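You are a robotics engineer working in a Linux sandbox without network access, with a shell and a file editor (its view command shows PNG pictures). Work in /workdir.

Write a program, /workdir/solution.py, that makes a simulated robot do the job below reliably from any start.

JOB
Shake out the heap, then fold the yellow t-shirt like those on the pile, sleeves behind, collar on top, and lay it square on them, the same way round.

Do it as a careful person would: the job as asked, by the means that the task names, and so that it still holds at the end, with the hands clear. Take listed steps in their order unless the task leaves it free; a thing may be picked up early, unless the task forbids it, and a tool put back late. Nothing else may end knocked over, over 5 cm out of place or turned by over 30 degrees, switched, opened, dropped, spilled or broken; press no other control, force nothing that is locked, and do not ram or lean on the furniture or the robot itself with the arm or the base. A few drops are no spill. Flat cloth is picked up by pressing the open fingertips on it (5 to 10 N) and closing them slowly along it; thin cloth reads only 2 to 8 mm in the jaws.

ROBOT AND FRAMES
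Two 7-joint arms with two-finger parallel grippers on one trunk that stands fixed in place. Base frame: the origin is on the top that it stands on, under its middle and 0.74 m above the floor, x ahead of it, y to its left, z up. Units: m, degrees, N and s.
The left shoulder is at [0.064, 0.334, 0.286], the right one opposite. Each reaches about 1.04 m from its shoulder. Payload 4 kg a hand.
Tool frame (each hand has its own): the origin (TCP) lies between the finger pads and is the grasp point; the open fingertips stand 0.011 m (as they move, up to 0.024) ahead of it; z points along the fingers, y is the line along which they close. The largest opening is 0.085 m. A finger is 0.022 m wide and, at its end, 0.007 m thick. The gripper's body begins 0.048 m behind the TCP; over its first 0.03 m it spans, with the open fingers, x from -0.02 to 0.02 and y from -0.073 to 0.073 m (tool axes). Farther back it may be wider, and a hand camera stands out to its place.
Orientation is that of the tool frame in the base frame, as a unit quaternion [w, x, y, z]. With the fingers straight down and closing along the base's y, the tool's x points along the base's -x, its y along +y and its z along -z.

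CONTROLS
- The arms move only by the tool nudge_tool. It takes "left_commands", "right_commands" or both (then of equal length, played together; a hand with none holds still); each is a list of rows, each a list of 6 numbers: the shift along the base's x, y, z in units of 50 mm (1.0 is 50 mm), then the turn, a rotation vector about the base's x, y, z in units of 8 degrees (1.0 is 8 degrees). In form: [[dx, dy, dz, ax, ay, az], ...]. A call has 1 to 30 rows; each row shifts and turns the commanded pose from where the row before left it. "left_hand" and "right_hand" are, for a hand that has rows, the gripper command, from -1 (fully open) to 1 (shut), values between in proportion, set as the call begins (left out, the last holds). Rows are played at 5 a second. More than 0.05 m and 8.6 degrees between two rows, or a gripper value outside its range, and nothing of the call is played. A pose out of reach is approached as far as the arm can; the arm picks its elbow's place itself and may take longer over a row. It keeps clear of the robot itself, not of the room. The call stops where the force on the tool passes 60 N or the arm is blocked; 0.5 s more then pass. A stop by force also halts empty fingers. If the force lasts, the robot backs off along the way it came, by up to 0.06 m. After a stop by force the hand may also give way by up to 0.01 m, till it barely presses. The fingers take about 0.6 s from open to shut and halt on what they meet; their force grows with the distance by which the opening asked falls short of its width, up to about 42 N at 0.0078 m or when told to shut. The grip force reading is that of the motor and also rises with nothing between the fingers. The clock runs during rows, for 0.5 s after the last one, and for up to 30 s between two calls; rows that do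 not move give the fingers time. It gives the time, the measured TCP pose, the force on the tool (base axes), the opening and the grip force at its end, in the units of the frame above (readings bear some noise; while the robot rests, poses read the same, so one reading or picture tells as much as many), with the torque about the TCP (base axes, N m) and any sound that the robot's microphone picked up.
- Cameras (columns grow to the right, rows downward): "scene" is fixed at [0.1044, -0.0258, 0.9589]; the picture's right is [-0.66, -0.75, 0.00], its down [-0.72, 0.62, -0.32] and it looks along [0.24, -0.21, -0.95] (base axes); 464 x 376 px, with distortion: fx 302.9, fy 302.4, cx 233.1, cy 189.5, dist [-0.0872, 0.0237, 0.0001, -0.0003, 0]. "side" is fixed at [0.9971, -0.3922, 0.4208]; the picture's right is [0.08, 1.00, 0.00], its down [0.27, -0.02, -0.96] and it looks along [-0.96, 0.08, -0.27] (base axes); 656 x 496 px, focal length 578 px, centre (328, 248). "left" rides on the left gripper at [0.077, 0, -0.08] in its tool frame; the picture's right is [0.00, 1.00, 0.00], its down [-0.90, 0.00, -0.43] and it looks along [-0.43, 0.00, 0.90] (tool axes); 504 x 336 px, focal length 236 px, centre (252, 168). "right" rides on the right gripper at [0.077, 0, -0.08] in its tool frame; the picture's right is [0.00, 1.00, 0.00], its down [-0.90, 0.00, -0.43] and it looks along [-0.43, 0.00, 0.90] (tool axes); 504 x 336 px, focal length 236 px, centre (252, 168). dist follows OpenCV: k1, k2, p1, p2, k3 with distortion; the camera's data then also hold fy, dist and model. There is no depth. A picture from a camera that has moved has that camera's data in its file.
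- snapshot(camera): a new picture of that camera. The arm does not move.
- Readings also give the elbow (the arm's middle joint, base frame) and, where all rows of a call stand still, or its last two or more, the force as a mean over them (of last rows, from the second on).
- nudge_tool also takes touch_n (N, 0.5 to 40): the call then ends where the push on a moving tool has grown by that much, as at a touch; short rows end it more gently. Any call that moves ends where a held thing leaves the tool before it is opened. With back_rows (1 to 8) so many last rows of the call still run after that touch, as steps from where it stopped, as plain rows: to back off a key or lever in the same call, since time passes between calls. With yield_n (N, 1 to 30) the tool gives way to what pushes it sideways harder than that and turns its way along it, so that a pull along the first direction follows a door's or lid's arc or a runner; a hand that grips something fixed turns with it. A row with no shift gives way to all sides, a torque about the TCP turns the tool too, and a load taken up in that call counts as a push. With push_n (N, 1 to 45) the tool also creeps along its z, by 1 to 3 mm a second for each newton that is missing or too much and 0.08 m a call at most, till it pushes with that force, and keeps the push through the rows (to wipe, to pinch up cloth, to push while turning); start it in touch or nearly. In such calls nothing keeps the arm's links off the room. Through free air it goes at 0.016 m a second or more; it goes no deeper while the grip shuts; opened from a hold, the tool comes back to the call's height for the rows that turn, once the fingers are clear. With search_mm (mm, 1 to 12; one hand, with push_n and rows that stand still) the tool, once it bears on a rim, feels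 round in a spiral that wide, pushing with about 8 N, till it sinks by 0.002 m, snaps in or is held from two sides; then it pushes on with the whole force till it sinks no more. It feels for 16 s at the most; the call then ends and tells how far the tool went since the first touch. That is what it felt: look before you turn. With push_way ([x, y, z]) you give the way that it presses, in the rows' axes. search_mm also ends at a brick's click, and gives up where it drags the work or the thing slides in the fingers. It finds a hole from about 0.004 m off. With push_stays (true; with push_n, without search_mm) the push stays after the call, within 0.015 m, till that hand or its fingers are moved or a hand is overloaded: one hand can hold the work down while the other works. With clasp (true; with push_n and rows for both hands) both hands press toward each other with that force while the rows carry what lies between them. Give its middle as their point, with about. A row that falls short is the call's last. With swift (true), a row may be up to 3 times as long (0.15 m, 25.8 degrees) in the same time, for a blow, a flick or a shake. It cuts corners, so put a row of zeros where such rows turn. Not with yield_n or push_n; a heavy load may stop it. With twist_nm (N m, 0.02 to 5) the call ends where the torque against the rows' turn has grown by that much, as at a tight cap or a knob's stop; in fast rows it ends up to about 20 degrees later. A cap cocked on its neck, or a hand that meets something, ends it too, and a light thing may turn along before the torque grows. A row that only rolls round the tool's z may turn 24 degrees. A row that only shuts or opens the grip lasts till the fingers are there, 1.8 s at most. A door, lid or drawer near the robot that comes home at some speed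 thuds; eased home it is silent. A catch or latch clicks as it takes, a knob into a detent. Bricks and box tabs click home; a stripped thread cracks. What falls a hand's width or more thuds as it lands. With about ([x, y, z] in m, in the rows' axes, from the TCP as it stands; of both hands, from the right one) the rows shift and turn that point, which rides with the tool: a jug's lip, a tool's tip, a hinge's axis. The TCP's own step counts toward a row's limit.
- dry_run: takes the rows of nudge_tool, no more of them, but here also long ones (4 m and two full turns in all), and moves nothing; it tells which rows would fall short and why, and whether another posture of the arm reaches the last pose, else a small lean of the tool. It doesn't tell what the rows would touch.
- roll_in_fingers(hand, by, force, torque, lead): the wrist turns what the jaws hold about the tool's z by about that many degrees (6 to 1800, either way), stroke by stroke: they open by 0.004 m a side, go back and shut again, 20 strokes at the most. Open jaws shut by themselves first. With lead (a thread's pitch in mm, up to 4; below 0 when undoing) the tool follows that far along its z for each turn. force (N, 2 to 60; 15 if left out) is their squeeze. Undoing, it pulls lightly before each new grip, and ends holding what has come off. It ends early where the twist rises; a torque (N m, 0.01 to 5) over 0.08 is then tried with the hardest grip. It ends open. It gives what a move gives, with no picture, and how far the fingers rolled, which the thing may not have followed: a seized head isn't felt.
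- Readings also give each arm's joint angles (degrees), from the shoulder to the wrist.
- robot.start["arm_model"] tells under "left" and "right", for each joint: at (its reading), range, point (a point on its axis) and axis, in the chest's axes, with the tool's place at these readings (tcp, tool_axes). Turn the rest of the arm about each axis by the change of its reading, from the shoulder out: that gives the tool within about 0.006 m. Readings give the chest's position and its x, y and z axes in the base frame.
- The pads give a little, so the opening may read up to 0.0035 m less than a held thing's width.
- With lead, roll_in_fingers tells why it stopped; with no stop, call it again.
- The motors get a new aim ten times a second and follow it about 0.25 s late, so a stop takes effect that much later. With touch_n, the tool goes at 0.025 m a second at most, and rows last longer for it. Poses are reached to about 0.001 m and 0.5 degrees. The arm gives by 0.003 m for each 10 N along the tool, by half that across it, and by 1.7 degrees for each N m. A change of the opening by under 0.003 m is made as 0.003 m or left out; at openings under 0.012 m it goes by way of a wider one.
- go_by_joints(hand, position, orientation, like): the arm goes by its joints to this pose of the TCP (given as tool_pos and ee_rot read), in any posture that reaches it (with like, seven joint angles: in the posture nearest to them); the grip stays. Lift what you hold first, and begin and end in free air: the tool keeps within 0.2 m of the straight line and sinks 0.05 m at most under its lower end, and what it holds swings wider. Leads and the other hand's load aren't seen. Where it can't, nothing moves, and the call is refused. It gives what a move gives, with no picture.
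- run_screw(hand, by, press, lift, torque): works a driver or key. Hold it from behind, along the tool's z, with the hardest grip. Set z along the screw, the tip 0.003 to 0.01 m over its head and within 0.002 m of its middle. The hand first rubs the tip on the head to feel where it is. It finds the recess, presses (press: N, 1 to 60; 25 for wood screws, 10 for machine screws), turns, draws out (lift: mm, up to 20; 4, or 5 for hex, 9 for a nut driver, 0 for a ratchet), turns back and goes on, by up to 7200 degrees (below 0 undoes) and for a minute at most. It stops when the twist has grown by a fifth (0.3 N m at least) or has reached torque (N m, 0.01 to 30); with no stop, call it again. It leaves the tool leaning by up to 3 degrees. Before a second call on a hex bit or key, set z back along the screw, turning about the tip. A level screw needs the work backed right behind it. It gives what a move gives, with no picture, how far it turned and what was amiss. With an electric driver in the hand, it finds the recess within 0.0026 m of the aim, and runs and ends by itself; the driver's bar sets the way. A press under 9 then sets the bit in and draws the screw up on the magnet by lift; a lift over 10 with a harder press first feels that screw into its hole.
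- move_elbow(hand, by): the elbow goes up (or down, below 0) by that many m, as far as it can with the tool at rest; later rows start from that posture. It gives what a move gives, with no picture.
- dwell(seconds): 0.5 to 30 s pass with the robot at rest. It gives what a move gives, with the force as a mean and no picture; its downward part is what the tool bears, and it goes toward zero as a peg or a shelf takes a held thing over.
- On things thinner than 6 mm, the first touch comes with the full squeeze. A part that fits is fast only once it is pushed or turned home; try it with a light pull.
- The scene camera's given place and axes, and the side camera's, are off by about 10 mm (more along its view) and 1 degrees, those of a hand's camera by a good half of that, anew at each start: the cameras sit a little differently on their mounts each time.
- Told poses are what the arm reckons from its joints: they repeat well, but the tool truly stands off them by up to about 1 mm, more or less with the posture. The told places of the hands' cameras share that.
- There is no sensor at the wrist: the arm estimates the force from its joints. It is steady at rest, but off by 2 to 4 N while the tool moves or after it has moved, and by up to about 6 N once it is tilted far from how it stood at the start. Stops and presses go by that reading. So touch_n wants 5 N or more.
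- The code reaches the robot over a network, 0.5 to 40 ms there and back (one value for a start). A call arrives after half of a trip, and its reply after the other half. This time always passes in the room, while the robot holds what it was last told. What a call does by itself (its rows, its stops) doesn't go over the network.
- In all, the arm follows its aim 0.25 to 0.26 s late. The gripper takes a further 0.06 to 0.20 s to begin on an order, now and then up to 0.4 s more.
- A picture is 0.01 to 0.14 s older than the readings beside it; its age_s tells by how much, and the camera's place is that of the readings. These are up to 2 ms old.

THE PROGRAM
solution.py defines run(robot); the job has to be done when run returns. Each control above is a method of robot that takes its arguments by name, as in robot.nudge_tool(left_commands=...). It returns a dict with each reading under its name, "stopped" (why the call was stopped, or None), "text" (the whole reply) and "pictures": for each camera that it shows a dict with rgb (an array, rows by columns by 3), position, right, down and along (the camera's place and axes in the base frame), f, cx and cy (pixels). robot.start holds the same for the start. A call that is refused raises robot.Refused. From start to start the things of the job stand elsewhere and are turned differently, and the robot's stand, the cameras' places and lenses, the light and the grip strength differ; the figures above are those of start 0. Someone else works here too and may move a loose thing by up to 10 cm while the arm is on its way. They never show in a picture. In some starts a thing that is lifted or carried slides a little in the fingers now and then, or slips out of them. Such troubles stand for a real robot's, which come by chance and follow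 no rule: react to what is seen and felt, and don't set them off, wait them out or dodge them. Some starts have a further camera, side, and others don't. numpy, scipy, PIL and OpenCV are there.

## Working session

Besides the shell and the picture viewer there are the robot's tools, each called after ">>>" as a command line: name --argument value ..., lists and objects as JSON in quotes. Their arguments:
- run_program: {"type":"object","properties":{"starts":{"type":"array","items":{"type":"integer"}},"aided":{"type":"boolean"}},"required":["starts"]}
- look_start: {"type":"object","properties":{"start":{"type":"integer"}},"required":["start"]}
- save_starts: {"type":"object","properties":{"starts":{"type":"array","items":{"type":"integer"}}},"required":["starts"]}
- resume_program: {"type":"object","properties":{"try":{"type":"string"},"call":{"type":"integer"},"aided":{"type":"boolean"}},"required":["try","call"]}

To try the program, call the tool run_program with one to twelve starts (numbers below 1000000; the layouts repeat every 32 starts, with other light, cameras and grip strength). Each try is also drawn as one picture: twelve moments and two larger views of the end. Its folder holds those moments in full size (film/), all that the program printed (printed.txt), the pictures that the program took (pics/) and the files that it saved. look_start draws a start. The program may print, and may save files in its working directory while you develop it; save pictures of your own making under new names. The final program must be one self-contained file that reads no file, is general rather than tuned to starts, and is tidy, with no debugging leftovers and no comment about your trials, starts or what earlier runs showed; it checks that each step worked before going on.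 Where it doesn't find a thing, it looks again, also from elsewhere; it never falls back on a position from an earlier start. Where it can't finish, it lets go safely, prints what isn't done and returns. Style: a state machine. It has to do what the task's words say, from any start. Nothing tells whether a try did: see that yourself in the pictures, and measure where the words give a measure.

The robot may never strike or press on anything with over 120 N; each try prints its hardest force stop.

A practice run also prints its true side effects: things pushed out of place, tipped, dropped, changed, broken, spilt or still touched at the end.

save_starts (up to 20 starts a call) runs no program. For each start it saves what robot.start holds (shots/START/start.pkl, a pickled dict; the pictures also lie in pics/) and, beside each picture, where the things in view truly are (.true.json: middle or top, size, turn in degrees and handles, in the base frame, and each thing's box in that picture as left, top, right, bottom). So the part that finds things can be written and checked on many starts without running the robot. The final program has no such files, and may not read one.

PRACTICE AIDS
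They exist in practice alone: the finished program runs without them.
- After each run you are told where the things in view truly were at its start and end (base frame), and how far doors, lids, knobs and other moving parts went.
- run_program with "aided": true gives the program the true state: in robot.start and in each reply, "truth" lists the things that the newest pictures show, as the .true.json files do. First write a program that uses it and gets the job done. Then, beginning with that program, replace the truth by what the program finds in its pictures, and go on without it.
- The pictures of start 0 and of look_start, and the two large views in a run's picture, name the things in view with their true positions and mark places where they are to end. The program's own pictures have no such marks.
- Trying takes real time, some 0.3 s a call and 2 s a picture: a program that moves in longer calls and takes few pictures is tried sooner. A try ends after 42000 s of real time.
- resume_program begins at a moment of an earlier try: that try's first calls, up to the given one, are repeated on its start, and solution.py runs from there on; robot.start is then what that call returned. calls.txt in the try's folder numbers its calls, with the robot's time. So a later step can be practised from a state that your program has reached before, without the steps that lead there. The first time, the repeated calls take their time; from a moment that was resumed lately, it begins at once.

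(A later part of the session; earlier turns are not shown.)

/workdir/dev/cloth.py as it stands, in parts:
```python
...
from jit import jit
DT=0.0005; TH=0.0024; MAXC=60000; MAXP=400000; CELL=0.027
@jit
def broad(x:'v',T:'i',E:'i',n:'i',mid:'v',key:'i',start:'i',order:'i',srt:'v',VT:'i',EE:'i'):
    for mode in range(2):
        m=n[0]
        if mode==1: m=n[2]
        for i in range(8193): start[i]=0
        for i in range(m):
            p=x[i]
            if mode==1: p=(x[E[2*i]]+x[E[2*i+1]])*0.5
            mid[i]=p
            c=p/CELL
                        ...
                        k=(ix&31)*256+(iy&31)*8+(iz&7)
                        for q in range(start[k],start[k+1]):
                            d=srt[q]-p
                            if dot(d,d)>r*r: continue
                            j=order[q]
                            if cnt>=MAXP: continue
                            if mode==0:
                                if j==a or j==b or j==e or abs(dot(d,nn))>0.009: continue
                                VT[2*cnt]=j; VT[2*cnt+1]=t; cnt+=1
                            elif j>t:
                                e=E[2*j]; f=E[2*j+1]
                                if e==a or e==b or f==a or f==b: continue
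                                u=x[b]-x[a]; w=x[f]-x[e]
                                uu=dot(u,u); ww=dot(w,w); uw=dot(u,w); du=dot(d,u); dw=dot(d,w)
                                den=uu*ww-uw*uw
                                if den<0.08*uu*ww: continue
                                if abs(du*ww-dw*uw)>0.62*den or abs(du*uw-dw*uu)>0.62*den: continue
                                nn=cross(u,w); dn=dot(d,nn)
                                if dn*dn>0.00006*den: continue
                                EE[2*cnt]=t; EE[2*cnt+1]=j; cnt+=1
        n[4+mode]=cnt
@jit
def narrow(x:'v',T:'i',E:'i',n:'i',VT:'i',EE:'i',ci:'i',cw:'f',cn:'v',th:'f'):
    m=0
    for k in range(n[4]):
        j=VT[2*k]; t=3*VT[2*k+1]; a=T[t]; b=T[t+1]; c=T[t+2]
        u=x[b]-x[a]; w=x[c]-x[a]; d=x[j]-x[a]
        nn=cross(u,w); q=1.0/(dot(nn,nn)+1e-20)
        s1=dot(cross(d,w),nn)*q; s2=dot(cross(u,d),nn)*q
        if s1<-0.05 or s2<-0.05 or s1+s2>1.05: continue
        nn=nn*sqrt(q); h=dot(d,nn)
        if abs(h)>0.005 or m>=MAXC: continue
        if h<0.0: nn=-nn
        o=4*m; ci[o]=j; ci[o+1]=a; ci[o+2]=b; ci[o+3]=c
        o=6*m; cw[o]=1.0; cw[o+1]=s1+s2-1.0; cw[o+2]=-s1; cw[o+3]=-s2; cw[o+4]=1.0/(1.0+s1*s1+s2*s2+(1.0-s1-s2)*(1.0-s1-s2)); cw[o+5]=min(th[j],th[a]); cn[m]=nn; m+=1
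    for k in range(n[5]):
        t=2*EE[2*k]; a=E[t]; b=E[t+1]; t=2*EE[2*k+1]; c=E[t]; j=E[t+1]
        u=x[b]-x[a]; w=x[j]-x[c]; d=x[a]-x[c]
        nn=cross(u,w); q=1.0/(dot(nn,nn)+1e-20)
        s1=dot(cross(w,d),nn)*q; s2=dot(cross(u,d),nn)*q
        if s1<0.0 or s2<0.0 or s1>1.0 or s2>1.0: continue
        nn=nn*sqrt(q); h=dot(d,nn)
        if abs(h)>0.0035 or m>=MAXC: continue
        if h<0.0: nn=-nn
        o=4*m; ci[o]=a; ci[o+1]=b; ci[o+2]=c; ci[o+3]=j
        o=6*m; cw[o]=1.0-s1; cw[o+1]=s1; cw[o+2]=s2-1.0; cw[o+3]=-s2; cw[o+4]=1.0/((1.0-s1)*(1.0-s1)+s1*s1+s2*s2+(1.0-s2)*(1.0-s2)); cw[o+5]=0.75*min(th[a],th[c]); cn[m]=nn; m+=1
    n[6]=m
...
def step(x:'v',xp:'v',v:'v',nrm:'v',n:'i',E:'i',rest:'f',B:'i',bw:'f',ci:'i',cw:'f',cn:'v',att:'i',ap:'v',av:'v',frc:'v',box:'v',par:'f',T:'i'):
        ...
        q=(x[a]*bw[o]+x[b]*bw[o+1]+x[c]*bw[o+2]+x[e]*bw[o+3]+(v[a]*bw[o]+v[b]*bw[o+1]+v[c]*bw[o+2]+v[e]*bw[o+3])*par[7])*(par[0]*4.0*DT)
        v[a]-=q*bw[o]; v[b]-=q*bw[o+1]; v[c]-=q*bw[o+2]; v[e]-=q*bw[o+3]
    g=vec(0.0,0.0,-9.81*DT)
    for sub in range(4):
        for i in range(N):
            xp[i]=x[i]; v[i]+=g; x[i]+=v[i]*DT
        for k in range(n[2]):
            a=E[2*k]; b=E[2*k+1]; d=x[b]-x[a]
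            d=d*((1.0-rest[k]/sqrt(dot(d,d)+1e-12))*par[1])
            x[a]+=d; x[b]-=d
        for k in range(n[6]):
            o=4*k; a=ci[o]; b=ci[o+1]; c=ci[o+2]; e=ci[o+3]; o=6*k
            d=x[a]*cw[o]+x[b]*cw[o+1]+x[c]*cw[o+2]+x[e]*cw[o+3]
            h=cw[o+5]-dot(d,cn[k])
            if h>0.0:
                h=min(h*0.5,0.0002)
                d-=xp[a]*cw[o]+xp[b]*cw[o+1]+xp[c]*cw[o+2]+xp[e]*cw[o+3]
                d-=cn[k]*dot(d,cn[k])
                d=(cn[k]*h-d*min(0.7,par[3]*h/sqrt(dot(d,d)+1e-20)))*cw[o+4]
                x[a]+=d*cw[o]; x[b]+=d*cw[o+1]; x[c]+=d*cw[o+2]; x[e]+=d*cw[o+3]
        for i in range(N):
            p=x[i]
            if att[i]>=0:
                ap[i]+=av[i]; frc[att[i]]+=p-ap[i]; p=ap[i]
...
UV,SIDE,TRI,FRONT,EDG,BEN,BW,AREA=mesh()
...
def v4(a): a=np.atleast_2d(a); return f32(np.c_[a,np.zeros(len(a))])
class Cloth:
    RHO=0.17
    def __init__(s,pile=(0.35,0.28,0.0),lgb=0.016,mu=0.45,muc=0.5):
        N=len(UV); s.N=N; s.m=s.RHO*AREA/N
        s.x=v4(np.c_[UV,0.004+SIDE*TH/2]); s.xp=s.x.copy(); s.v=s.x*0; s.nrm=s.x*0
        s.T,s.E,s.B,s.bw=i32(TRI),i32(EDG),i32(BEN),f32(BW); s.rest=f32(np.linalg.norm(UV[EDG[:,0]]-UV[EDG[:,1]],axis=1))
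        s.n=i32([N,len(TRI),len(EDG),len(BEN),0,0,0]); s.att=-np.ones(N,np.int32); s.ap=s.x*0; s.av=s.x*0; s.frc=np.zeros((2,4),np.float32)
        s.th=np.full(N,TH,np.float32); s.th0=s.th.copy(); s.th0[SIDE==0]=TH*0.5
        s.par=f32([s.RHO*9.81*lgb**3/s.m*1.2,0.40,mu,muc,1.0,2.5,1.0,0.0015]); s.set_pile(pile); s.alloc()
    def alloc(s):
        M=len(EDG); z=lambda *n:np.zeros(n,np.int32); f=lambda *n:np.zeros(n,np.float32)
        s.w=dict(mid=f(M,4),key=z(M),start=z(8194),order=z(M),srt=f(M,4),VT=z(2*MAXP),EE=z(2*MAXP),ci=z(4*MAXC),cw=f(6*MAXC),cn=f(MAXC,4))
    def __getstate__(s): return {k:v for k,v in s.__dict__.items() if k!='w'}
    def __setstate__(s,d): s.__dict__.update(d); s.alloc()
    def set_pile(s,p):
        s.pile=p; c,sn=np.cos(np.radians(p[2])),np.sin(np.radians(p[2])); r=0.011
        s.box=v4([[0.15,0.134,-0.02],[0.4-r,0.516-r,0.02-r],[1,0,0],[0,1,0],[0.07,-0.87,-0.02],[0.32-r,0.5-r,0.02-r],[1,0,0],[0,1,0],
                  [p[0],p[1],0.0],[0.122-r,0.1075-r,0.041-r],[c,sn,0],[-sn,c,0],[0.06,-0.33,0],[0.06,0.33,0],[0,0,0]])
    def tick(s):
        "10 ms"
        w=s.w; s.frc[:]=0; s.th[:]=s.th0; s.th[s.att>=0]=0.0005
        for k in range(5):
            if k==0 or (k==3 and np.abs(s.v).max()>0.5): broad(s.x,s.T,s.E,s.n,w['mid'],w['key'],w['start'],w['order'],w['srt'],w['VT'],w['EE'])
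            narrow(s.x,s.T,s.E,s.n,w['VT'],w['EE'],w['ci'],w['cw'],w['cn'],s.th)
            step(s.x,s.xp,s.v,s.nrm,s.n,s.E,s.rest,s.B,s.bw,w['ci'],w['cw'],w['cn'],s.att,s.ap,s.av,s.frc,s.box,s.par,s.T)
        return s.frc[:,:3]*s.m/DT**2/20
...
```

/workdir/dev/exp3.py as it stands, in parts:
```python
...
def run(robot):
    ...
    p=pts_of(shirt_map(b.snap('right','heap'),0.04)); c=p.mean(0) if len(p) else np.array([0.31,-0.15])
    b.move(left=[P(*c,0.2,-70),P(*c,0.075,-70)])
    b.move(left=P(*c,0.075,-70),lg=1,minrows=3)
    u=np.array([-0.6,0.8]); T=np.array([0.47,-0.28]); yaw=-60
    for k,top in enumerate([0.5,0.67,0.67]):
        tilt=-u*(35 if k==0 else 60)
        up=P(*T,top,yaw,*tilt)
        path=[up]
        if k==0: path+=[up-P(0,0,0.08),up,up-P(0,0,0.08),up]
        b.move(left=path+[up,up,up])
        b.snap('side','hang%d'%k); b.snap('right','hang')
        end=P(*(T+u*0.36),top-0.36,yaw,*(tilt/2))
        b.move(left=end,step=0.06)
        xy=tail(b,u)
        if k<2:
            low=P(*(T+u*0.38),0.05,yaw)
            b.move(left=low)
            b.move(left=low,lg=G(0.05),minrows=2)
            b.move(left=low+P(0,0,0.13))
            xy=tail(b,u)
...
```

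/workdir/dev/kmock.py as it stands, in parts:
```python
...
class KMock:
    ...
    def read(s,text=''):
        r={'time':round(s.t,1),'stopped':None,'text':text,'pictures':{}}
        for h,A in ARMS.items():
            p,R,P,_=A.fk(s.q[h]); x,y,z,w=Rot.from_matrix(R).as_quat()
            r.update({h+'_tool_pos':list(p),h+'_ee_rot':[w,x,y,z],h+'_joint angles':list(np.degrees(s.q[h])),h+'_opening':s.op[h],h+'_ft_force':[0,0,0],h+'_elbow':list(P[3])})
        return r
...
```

```bash
cd /workdir; cat dev/montage.py; python3 - <<'E'
import re
s=open('dev/cloth.py').read()
s=s.replace("DT=0.0005; TH=0.0024;","import os\nONE=os.environ.get('TWO')!='1'\nDT=0.0005; TH=0.0036 if ONE else 0.0024;")
s=s.replace("h=min(h*0.5,0.0002)","h=min(h*0.5,par[8])")
s=s.replace("    ed={}\n","    if ONE: uv,T=u1,panels[1][1]; side=np.zeros(len(uv)); front=np.ones(len(T),bool)\n    ed={}\n")
s=s.replace("    RHO=0.17\n","    RHO=0.34 if ONE else 0.17\n")
s=s.replace("s.th0[SIDE==0]=TH*0.5","s.th0[SIDE==0]=TH*(1 if ONE else 0.5)")
s=s.replace("0.40,mu,muc,1.0,2.5,1.0,0.0015]","0.5,mu,muc,1.0,2.5,1.0,0.0015,3e-5]")
open('dev/cloth.py','w').write(s)
E
python3 dev/t1.py
```

```text
import sys, pickle, numpy as np, cv2
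from PIL import Image
def mont(ims, cols, scale=1.0, labels=None):
    h=max(i.shape[0] for i in ims); w=max(i.shape[1] for i in ims)
    rows=(len(ims)+cols-1)//cols
    M=np.zeros((rows*h,cols*w,3),np.uint8)
    for k,i in enumerate(ims):
        i=np.ascontiguousarray(i).copy()
        if labels: cv2.putText(i,str(labels[k]),(5,20),0,0.6,(255,0,0),2)
        M[k//cols*h:k//cols*h+i.shape[0],k%cols*w:k%cols*w+i.shape[1]]=i
    if scale!=1: M=cv2.resize(M,None,fx=scale,fy=scale,interpolation=cv2.INTER_AREA if scale<1 else cv2.INTER_CUBIC)
    return M
[ 977 1826 2802 2676    0    0    0] 0.08382393327768749
[[0.0, 0.0, 0.0], [0.0, 0.0, 0.0]] [198   0   0] 0.0026447522
[[0.0, -0.3, -0.3], [0.0, 0.3, -0.3]] [277  32   9] 0.18227099
[[-0.0, -1.6, -0.3], [-0.0, 1.6, -0.3]] [200   0   0] 0.12016296
[[0.0, -1.6, -0.3], [-0.0, 1.6, -0.3]] [198   0   0] 0.034093853
[[-0.0, 0.0, -0.5], [0.0, 0.0, 0.0]] [1002  441   90] 0.27734038
[[0.0, 0.0, -0.6], [0.0, 0.0, 0.0]] [1078  482  106] 0.060200687
(0.161, 0) [ 0.502 -0.255  0.249]
(-0.161, 0) [ 0.451 -0.163  0.105]
(0.264, 0.377) [ 0.447 -0.185  0.65 ]
(-0.264, 0.377) [ 0.375 -0.183  0.155]
(0, 0.46) [ 0.467 -0.195  0.406]
[[-0.0, -0.0, -0.0], [0.0, 0.0, 0.0]] [6245 3926 1442] 0.24519114
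[[0.0, 0.0, 0.0], [0.0, 0.0, 0.0]] [6049 3865 1390] 0.0835061
[[-0.0, -0.0, -0.5], [0.0, 0.0, 0.0]] [1397  973  385] 0.4109144
[[-0.0, -0.0, -0.6], [0.0, 0.0, 0.0]] [1397  921  384] 0.13035534
(0.161, 0) [ 0.459 -0.21   0.642]
(-0.161, 0) [ 0.493 -0.226  0.371]
(0.264, 0.377) [ 0.371 -0.188  0.273]
(-0.264, 0.377) [ 0.463 -0.124  0.183]
(0, 0.46) [ 0.4   -0.224  0.222]
[[-0.0, -1.4, -0.2], [0.0, 1.4, -0.2]] [1037  579  206] 0.6266832
[[-0.0, -1.4, -0.3], [0.0, 1.4, -0.3]] [1136  685  239] 0.20313261
real/sim 0.7704124017195269
```

View /workdir/view/a.png

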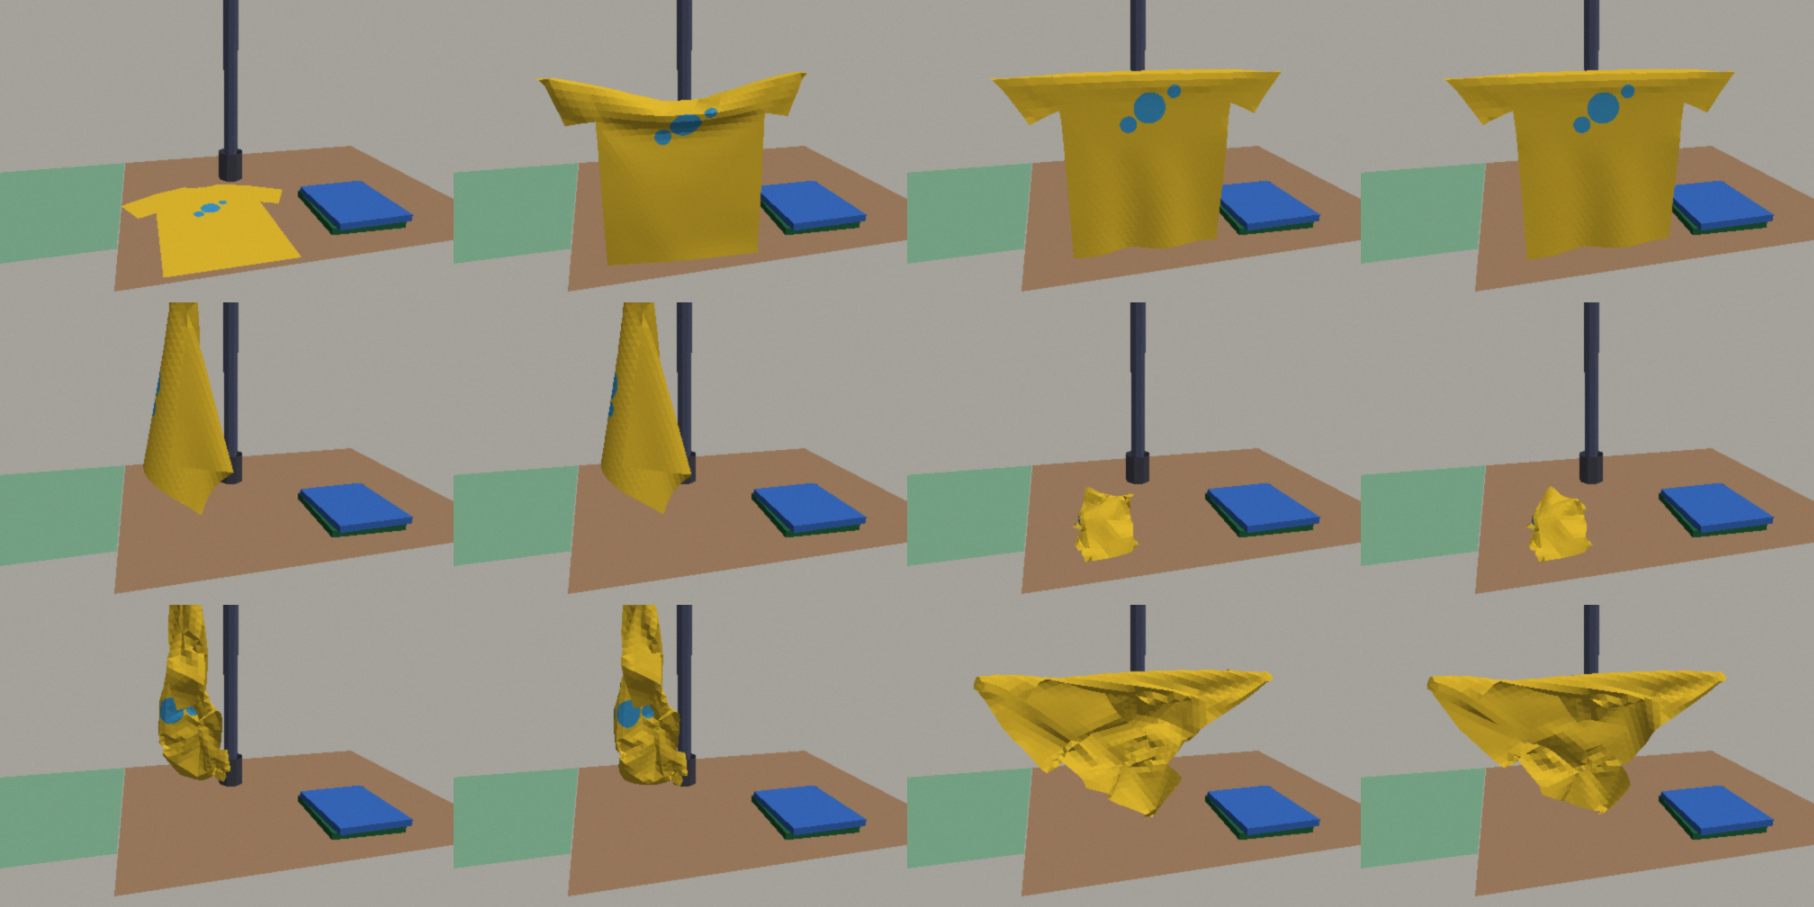

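```bash
cd /workdir; python3 - <<'E'
s=open('dev/cloth.py').read()
s=s.replace("@jit\ndef narrow(","""@jit
def crossing(x:'v',T:'i',E:'i',n:'i',start:'i',order:'i',srt:'v',bad:'i'):
    for t in range(n[1]):
        a=T[3*t]; b=T[3*t+1]; c=T[3*t+2]
        p=(x[a]+x[b]+x[c])*0.33333; u=x[b]-x[a]; w=x[c]-x[a]; nn=cross(u,w); r=0.016
        lo=(p-r)/CELL; hi=(p+r)/CELL
        for ix in range(floor(X(lo)),floor(X(hi))+1):
            for iy in range(floor(Y(lo)),floor(Y(hi))+1):
                for iz in range(floor(Z(lo)),floor(Z(hi))+1):
                    k=(ix&31)*256+(iy&31)*8+(iz&7)
                    for q in range(start[k],start[k+1]):
                        d=srt[q]-p
                        if dot(d,d)>r*r: continue
                        j=order[q]; e=E[2*j]; f=E[2*j+1]
                        h1=dot(x[e]-p,nn); h2=dot(x[f]-p,nn)
                        if h1*h2>=0.0: continue
                        if e==a or e==b or e==c or f==a or f==b or f==c: continue
                        d=x[e]+(x[f]-x[e])*(h1/(h1-h2))-x[a]
                        s1=dot(cross(d,w),nn); s2=dot(cross(u,d),nn)
                        if s1<0.0 or s2<0.0 or s1+s2>dot(nn,nn): continue
                        bad[a]=6; bad[b]=6; bad[c]=6; bad[e]=6; bad[f]=6
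@jit
def narrow(""")
s=s.replace("cn:'v',th:'f'):","cn:'v',th:'f',bad:'i'):")
s=s.replace("        u=x[b]-x[a]; w=x[c]-x[a]; d=x[j]-x[a]\n","        if bad[j]>0 and bad[a]+bad[b]+bad[c]>0: continue\n        u=x[b]-x[a]; w=x[c]-x[a]; d=x[j]-x[a]\n")
s=s.replace("        u=x[b]-x[a]; w=x[j]-x[c]; d=x[a]-x[c]\n","        if bad[a]+bad[b]>0 and bad[c]+bad[j]>0: continue\n        u=x[b]-x[a]; w=x[j]-x[c]; d=x[a]-x[c]\n")
s=s.replace("w['cn'],s.th)","w['cn'],s.th,s.bad)")
s=s.replace("            narrow(s.x","            if k==0:\n                s.bad[s.bad>0]-=1; s.k+=1\n                if s.k%2: crossing(s.x,s.T,s.E,s.n,w['start'],w['order'],w['srt'],s.bad)\n            narrow(s.x")
s=s.replace("s.set_pile(pile); s.alloc()","s.set_pile(pile); s.alloc(); s.bad=np.zeros(N,np.int32); s.k=0")
s=s.replace("0.0015,3e-5]","0.0015,2e-4]")
open('dev/cloth.py','w').write(s)
E
python3 dev/t1.py | tail -12
```

```text
[[-0.0, 0.0, -0.1], [0.0, 0.0, 0.0]] [4057 2698  143] 0.524044
[[0.0, 0.0, 0.0], [0.0, 0.0, 0.0]] [3357 2044  144] 0.08694454
[[-0.0, -0.0, -0.5], [0.0, 0.0, 0.0]] [2008 1197   78] 0.5113482
[[0.0, -0.0, -0.6], [0.0, 0.0, 0.0]] [1725 1099   58] 0.2235174
(0.161, 0) [ 0.44  -0.211  0.65 ]
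(-0.161, 0) [ 0.429 -0.223  0.353]
(0.264, 0.377) [ 0.452 -0.22   0.263]
(-0.264, 0.377) [ 0.425 -0.238  0.115]
(0, 0.46) [ 0.54  -0.154  0.199]
[[0.0, -1.5, -0.2], [0.0, 1.5, -0.3]] [1208  748   12] 0.44894215
[[0.0, -1.5, -0.2], [-0.0, 1.5, -0.3]] [1198  657   16] 0.070214264
real/sim 0.7660261211973248
```

View /workdir/view/a.png

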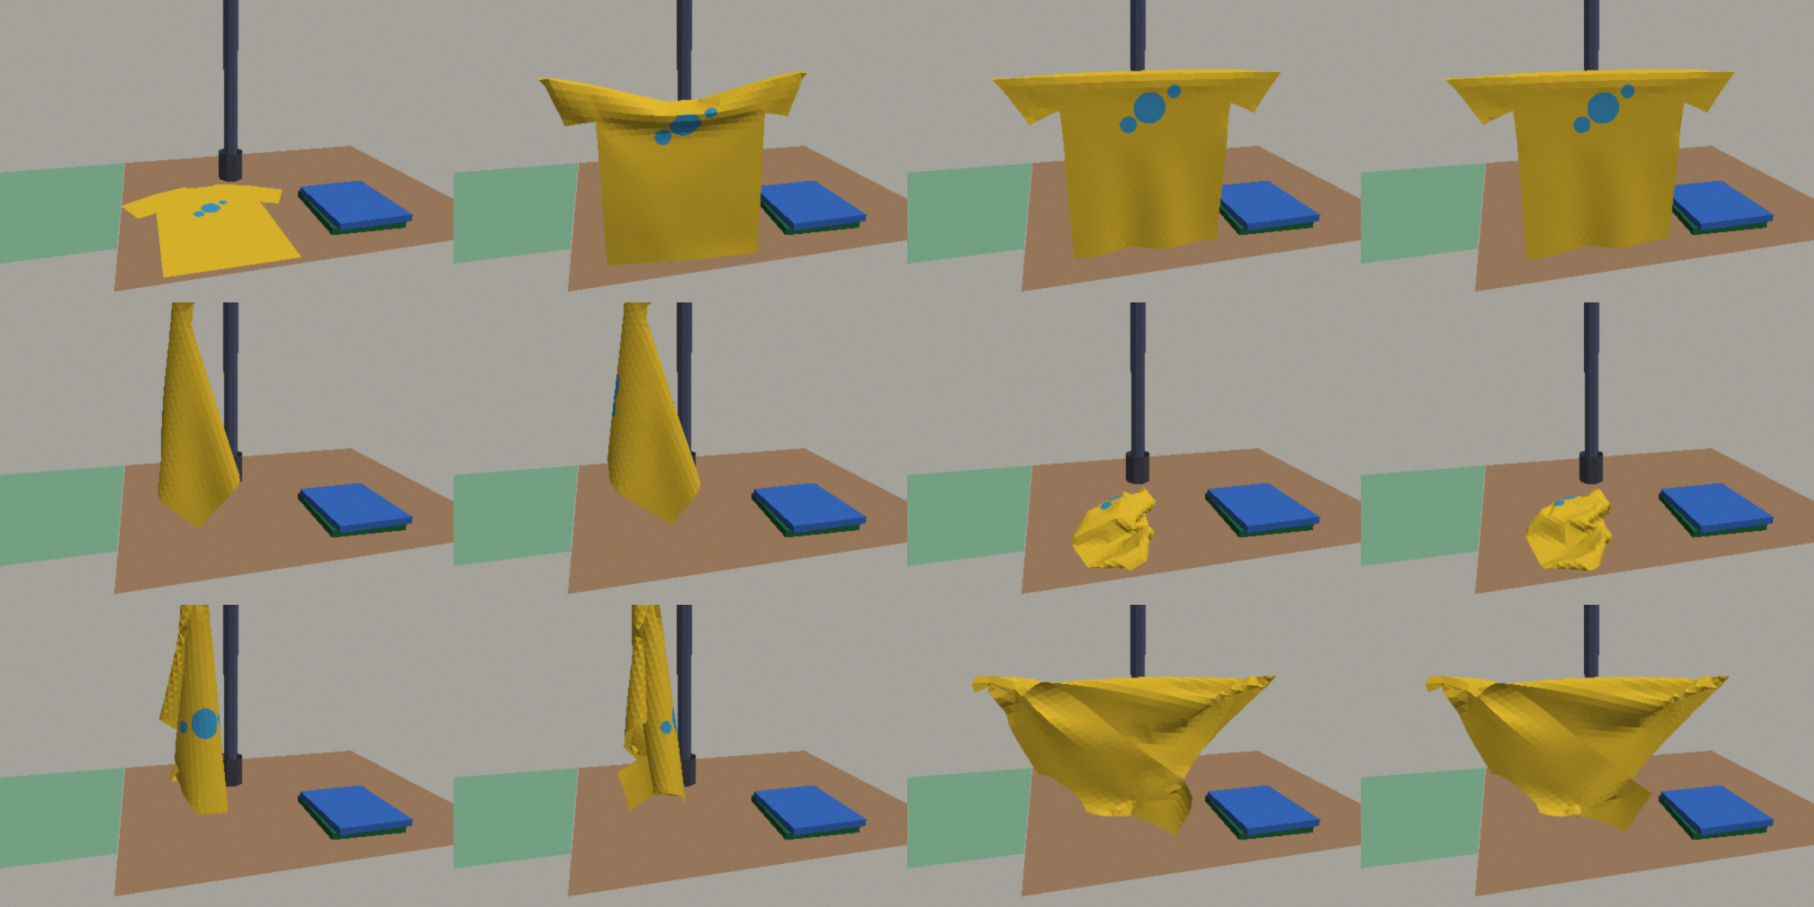

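```bash
cd /workdir; python3 - <<'E'
s=open('dev/cloth.py').read()
s=s.replace("VT:'i',EE:'i'):\n    for mode","VT:'i',EE:'i',uv:'v'):\n    for mode")
s=s.replace("                                VT[2*cnt]=j;","                                d=uv[j]-(uv[a]+uv[b]+uv[e])*0.33333\n                                if dot(d,d)<0.0005: continue\n                                VT[2*cnt]=j;")
s=s.replace("                                u=x[b]-x[a]; w=x[f]-x[e]\n","                                u=uv[a]+uv[b]-uv[e]-uv[f]\n                                if dot(u,u)<0.002: continue\n                                u=x[b]-x[a]; w=x[f]-x[e]\n")
s=s.replace("w['VT'],w['EE'])\n","w['VT'],w['EE'],UV4)\n")
s=s.replace("class Cloth:","UV4=v4(np.c_[UV,SIDE*0.05])\nclass Cloth:")
s=s.replace("w['srt'],s.bad)\n","w['srt'],s.bad); m=s.bad[s.E].max(1)==6; s.bad[s.E[m]]=np.maximum(s.bad[s.E[m]],5)\n")
open('dev/cloth.py','w').write(s)
E
python3 dev/t1.py | tail -12
```

```text
[[-0.0, -0.0, 0.0], [0.0, 0.0, 0.0]] [7735 5766   31] 0.1207292
[[0.0, 0.0, 0.0], [0.0, 0.0, 0.0]] [6473 4838   30] 0.07497984
[[0.0, 0.0, -0.5], [0.0, 0.0, 0.0]] [3455 2595   24] 0.58421487
[[0.0, 0.0, -0.6], [0.0, 0.0, 0.0]] [3217 2476   34] 0.13661383
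(0.161, 0) [ 0.438 -0.209  0.646]
(-0.161, 0) [ 0.513 -0.202  0.36 ]
(0.264, 0.377) [ 0.453 -0.151  0.268]
(-0.264, 0.377) [ 0.454 -0.152  0.117]
(0, 0.46) [ 0.481 -0.206  0.206]
[[-0.0, -1.7, -0.3], [-0.0, 1.6, -0.3]] [746 503  11] 0.32925603
[[-0.0, -1.7, -0.3], [0.0, 1.7, -0.3]] [1016  652   28] 0.078320496
real/sim 0.8116965582876494
```

View /workdir/view/a.png

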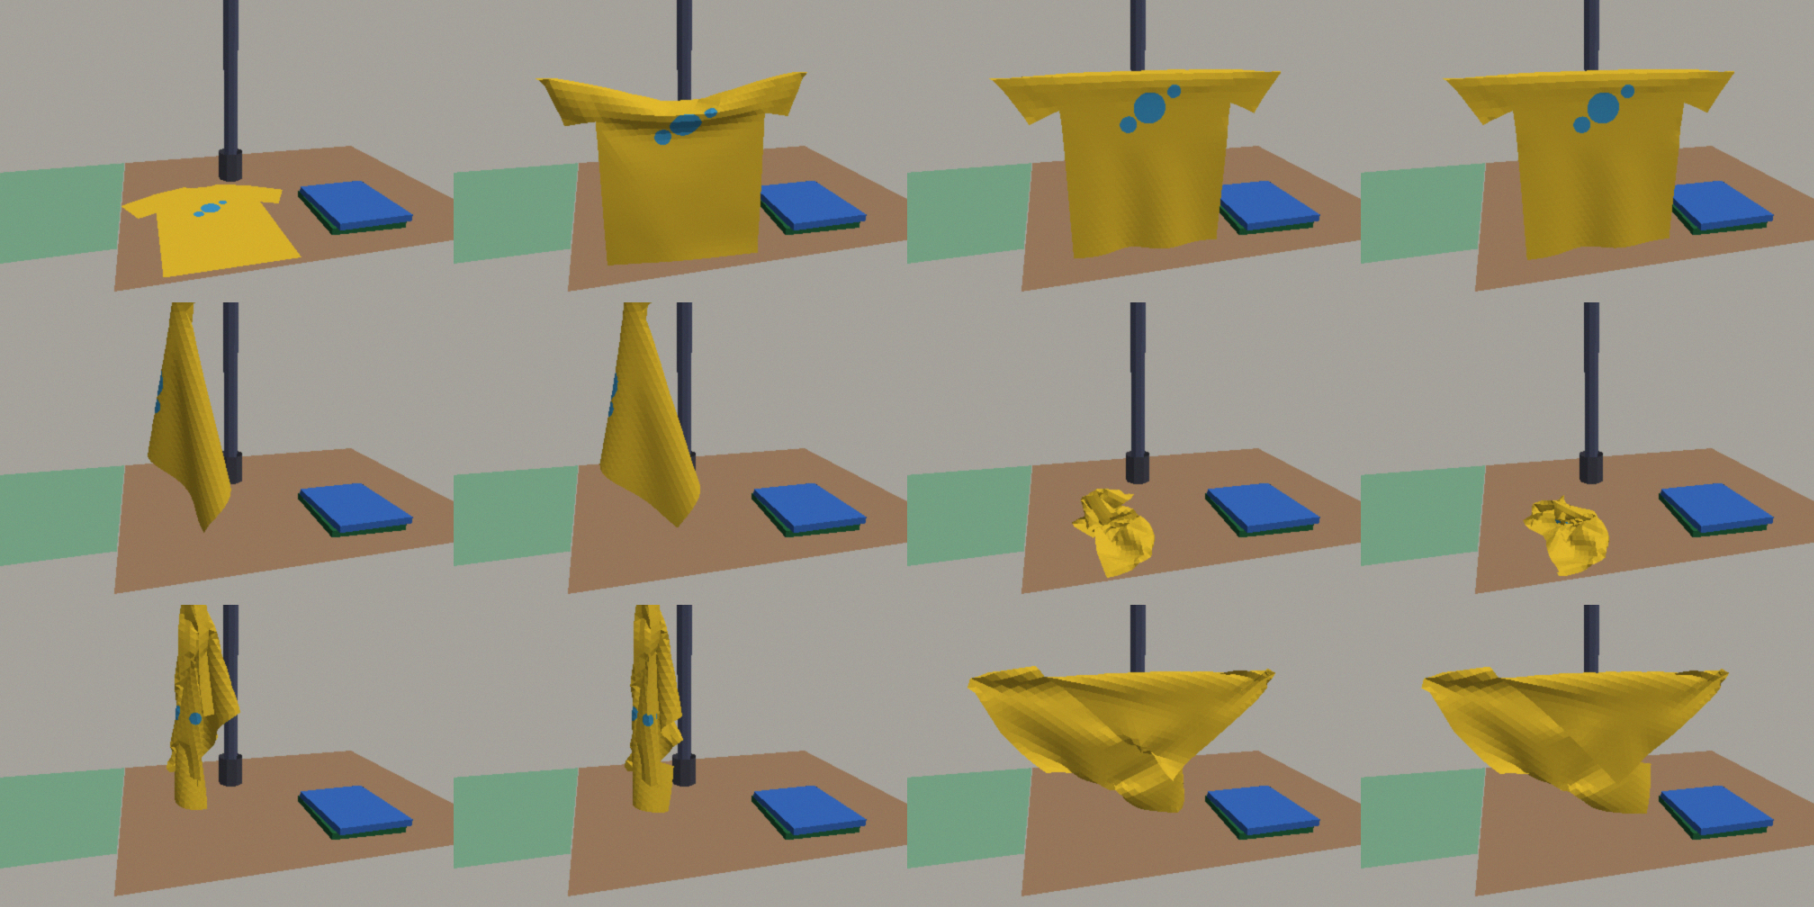

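```bash
cd /workdir; python3 - <<'E'
s=open('dev/cloth.py').read()
s=s.replace("            d=d*((1.0-rest[k]/sqrt(dot(d,d)+1e-12))*par[1])\n","            s=1.0-rest[k]/sqrt(dot(d,d)+1e-12)\n            d=d*(max(s,s*par[9])*par[1])\n")
s=s.replace("0.0015,2e-4]","0.0015,2e-4,0.015]")
open('dev/cloth.py','w').write(s)
E
python3 dev/t1.py | tail -12
```

```text
[[-0.0, 0.0, -0.0], [0.0, 0.0, 0.0]] [20360 13756     9] 0.3379285
[[0.0, 0.0, 0.0], [0.0, 0.0, 0.0]] [22815 15275     0] 0.10331324
[[0.0, -0.0, -0.5], [0.0, 0.0, 0.0]] [1412  688   63] 0.34901497
[[0.0, 0.0, -0.6], [0.0, 0.0, 0.0]] [1348  635   87] 0.26133654
(0.161, 0) [ 0.465 -0.199  0.65 ]
(-0.161, 0) [ 0.41  -0.244  0.355]
(0.264, 0.377) [ 0.43  -0.138  0.237]
(-0.264, 0.377) [ 0.452 -0.244  0.089]
(0, 0.46) [ 0.467 -0.224  0.181]
[[0.0, -0.5, -0.3], [-0.0, 0.5, -0.3]] [752 295  33] 0.25892255
[[0.0, -0.5, -0.3], [-0.0, 0.5, -0.3]] [1856  823   40] 0.080227844
real/sim 0.9236265384789669
```

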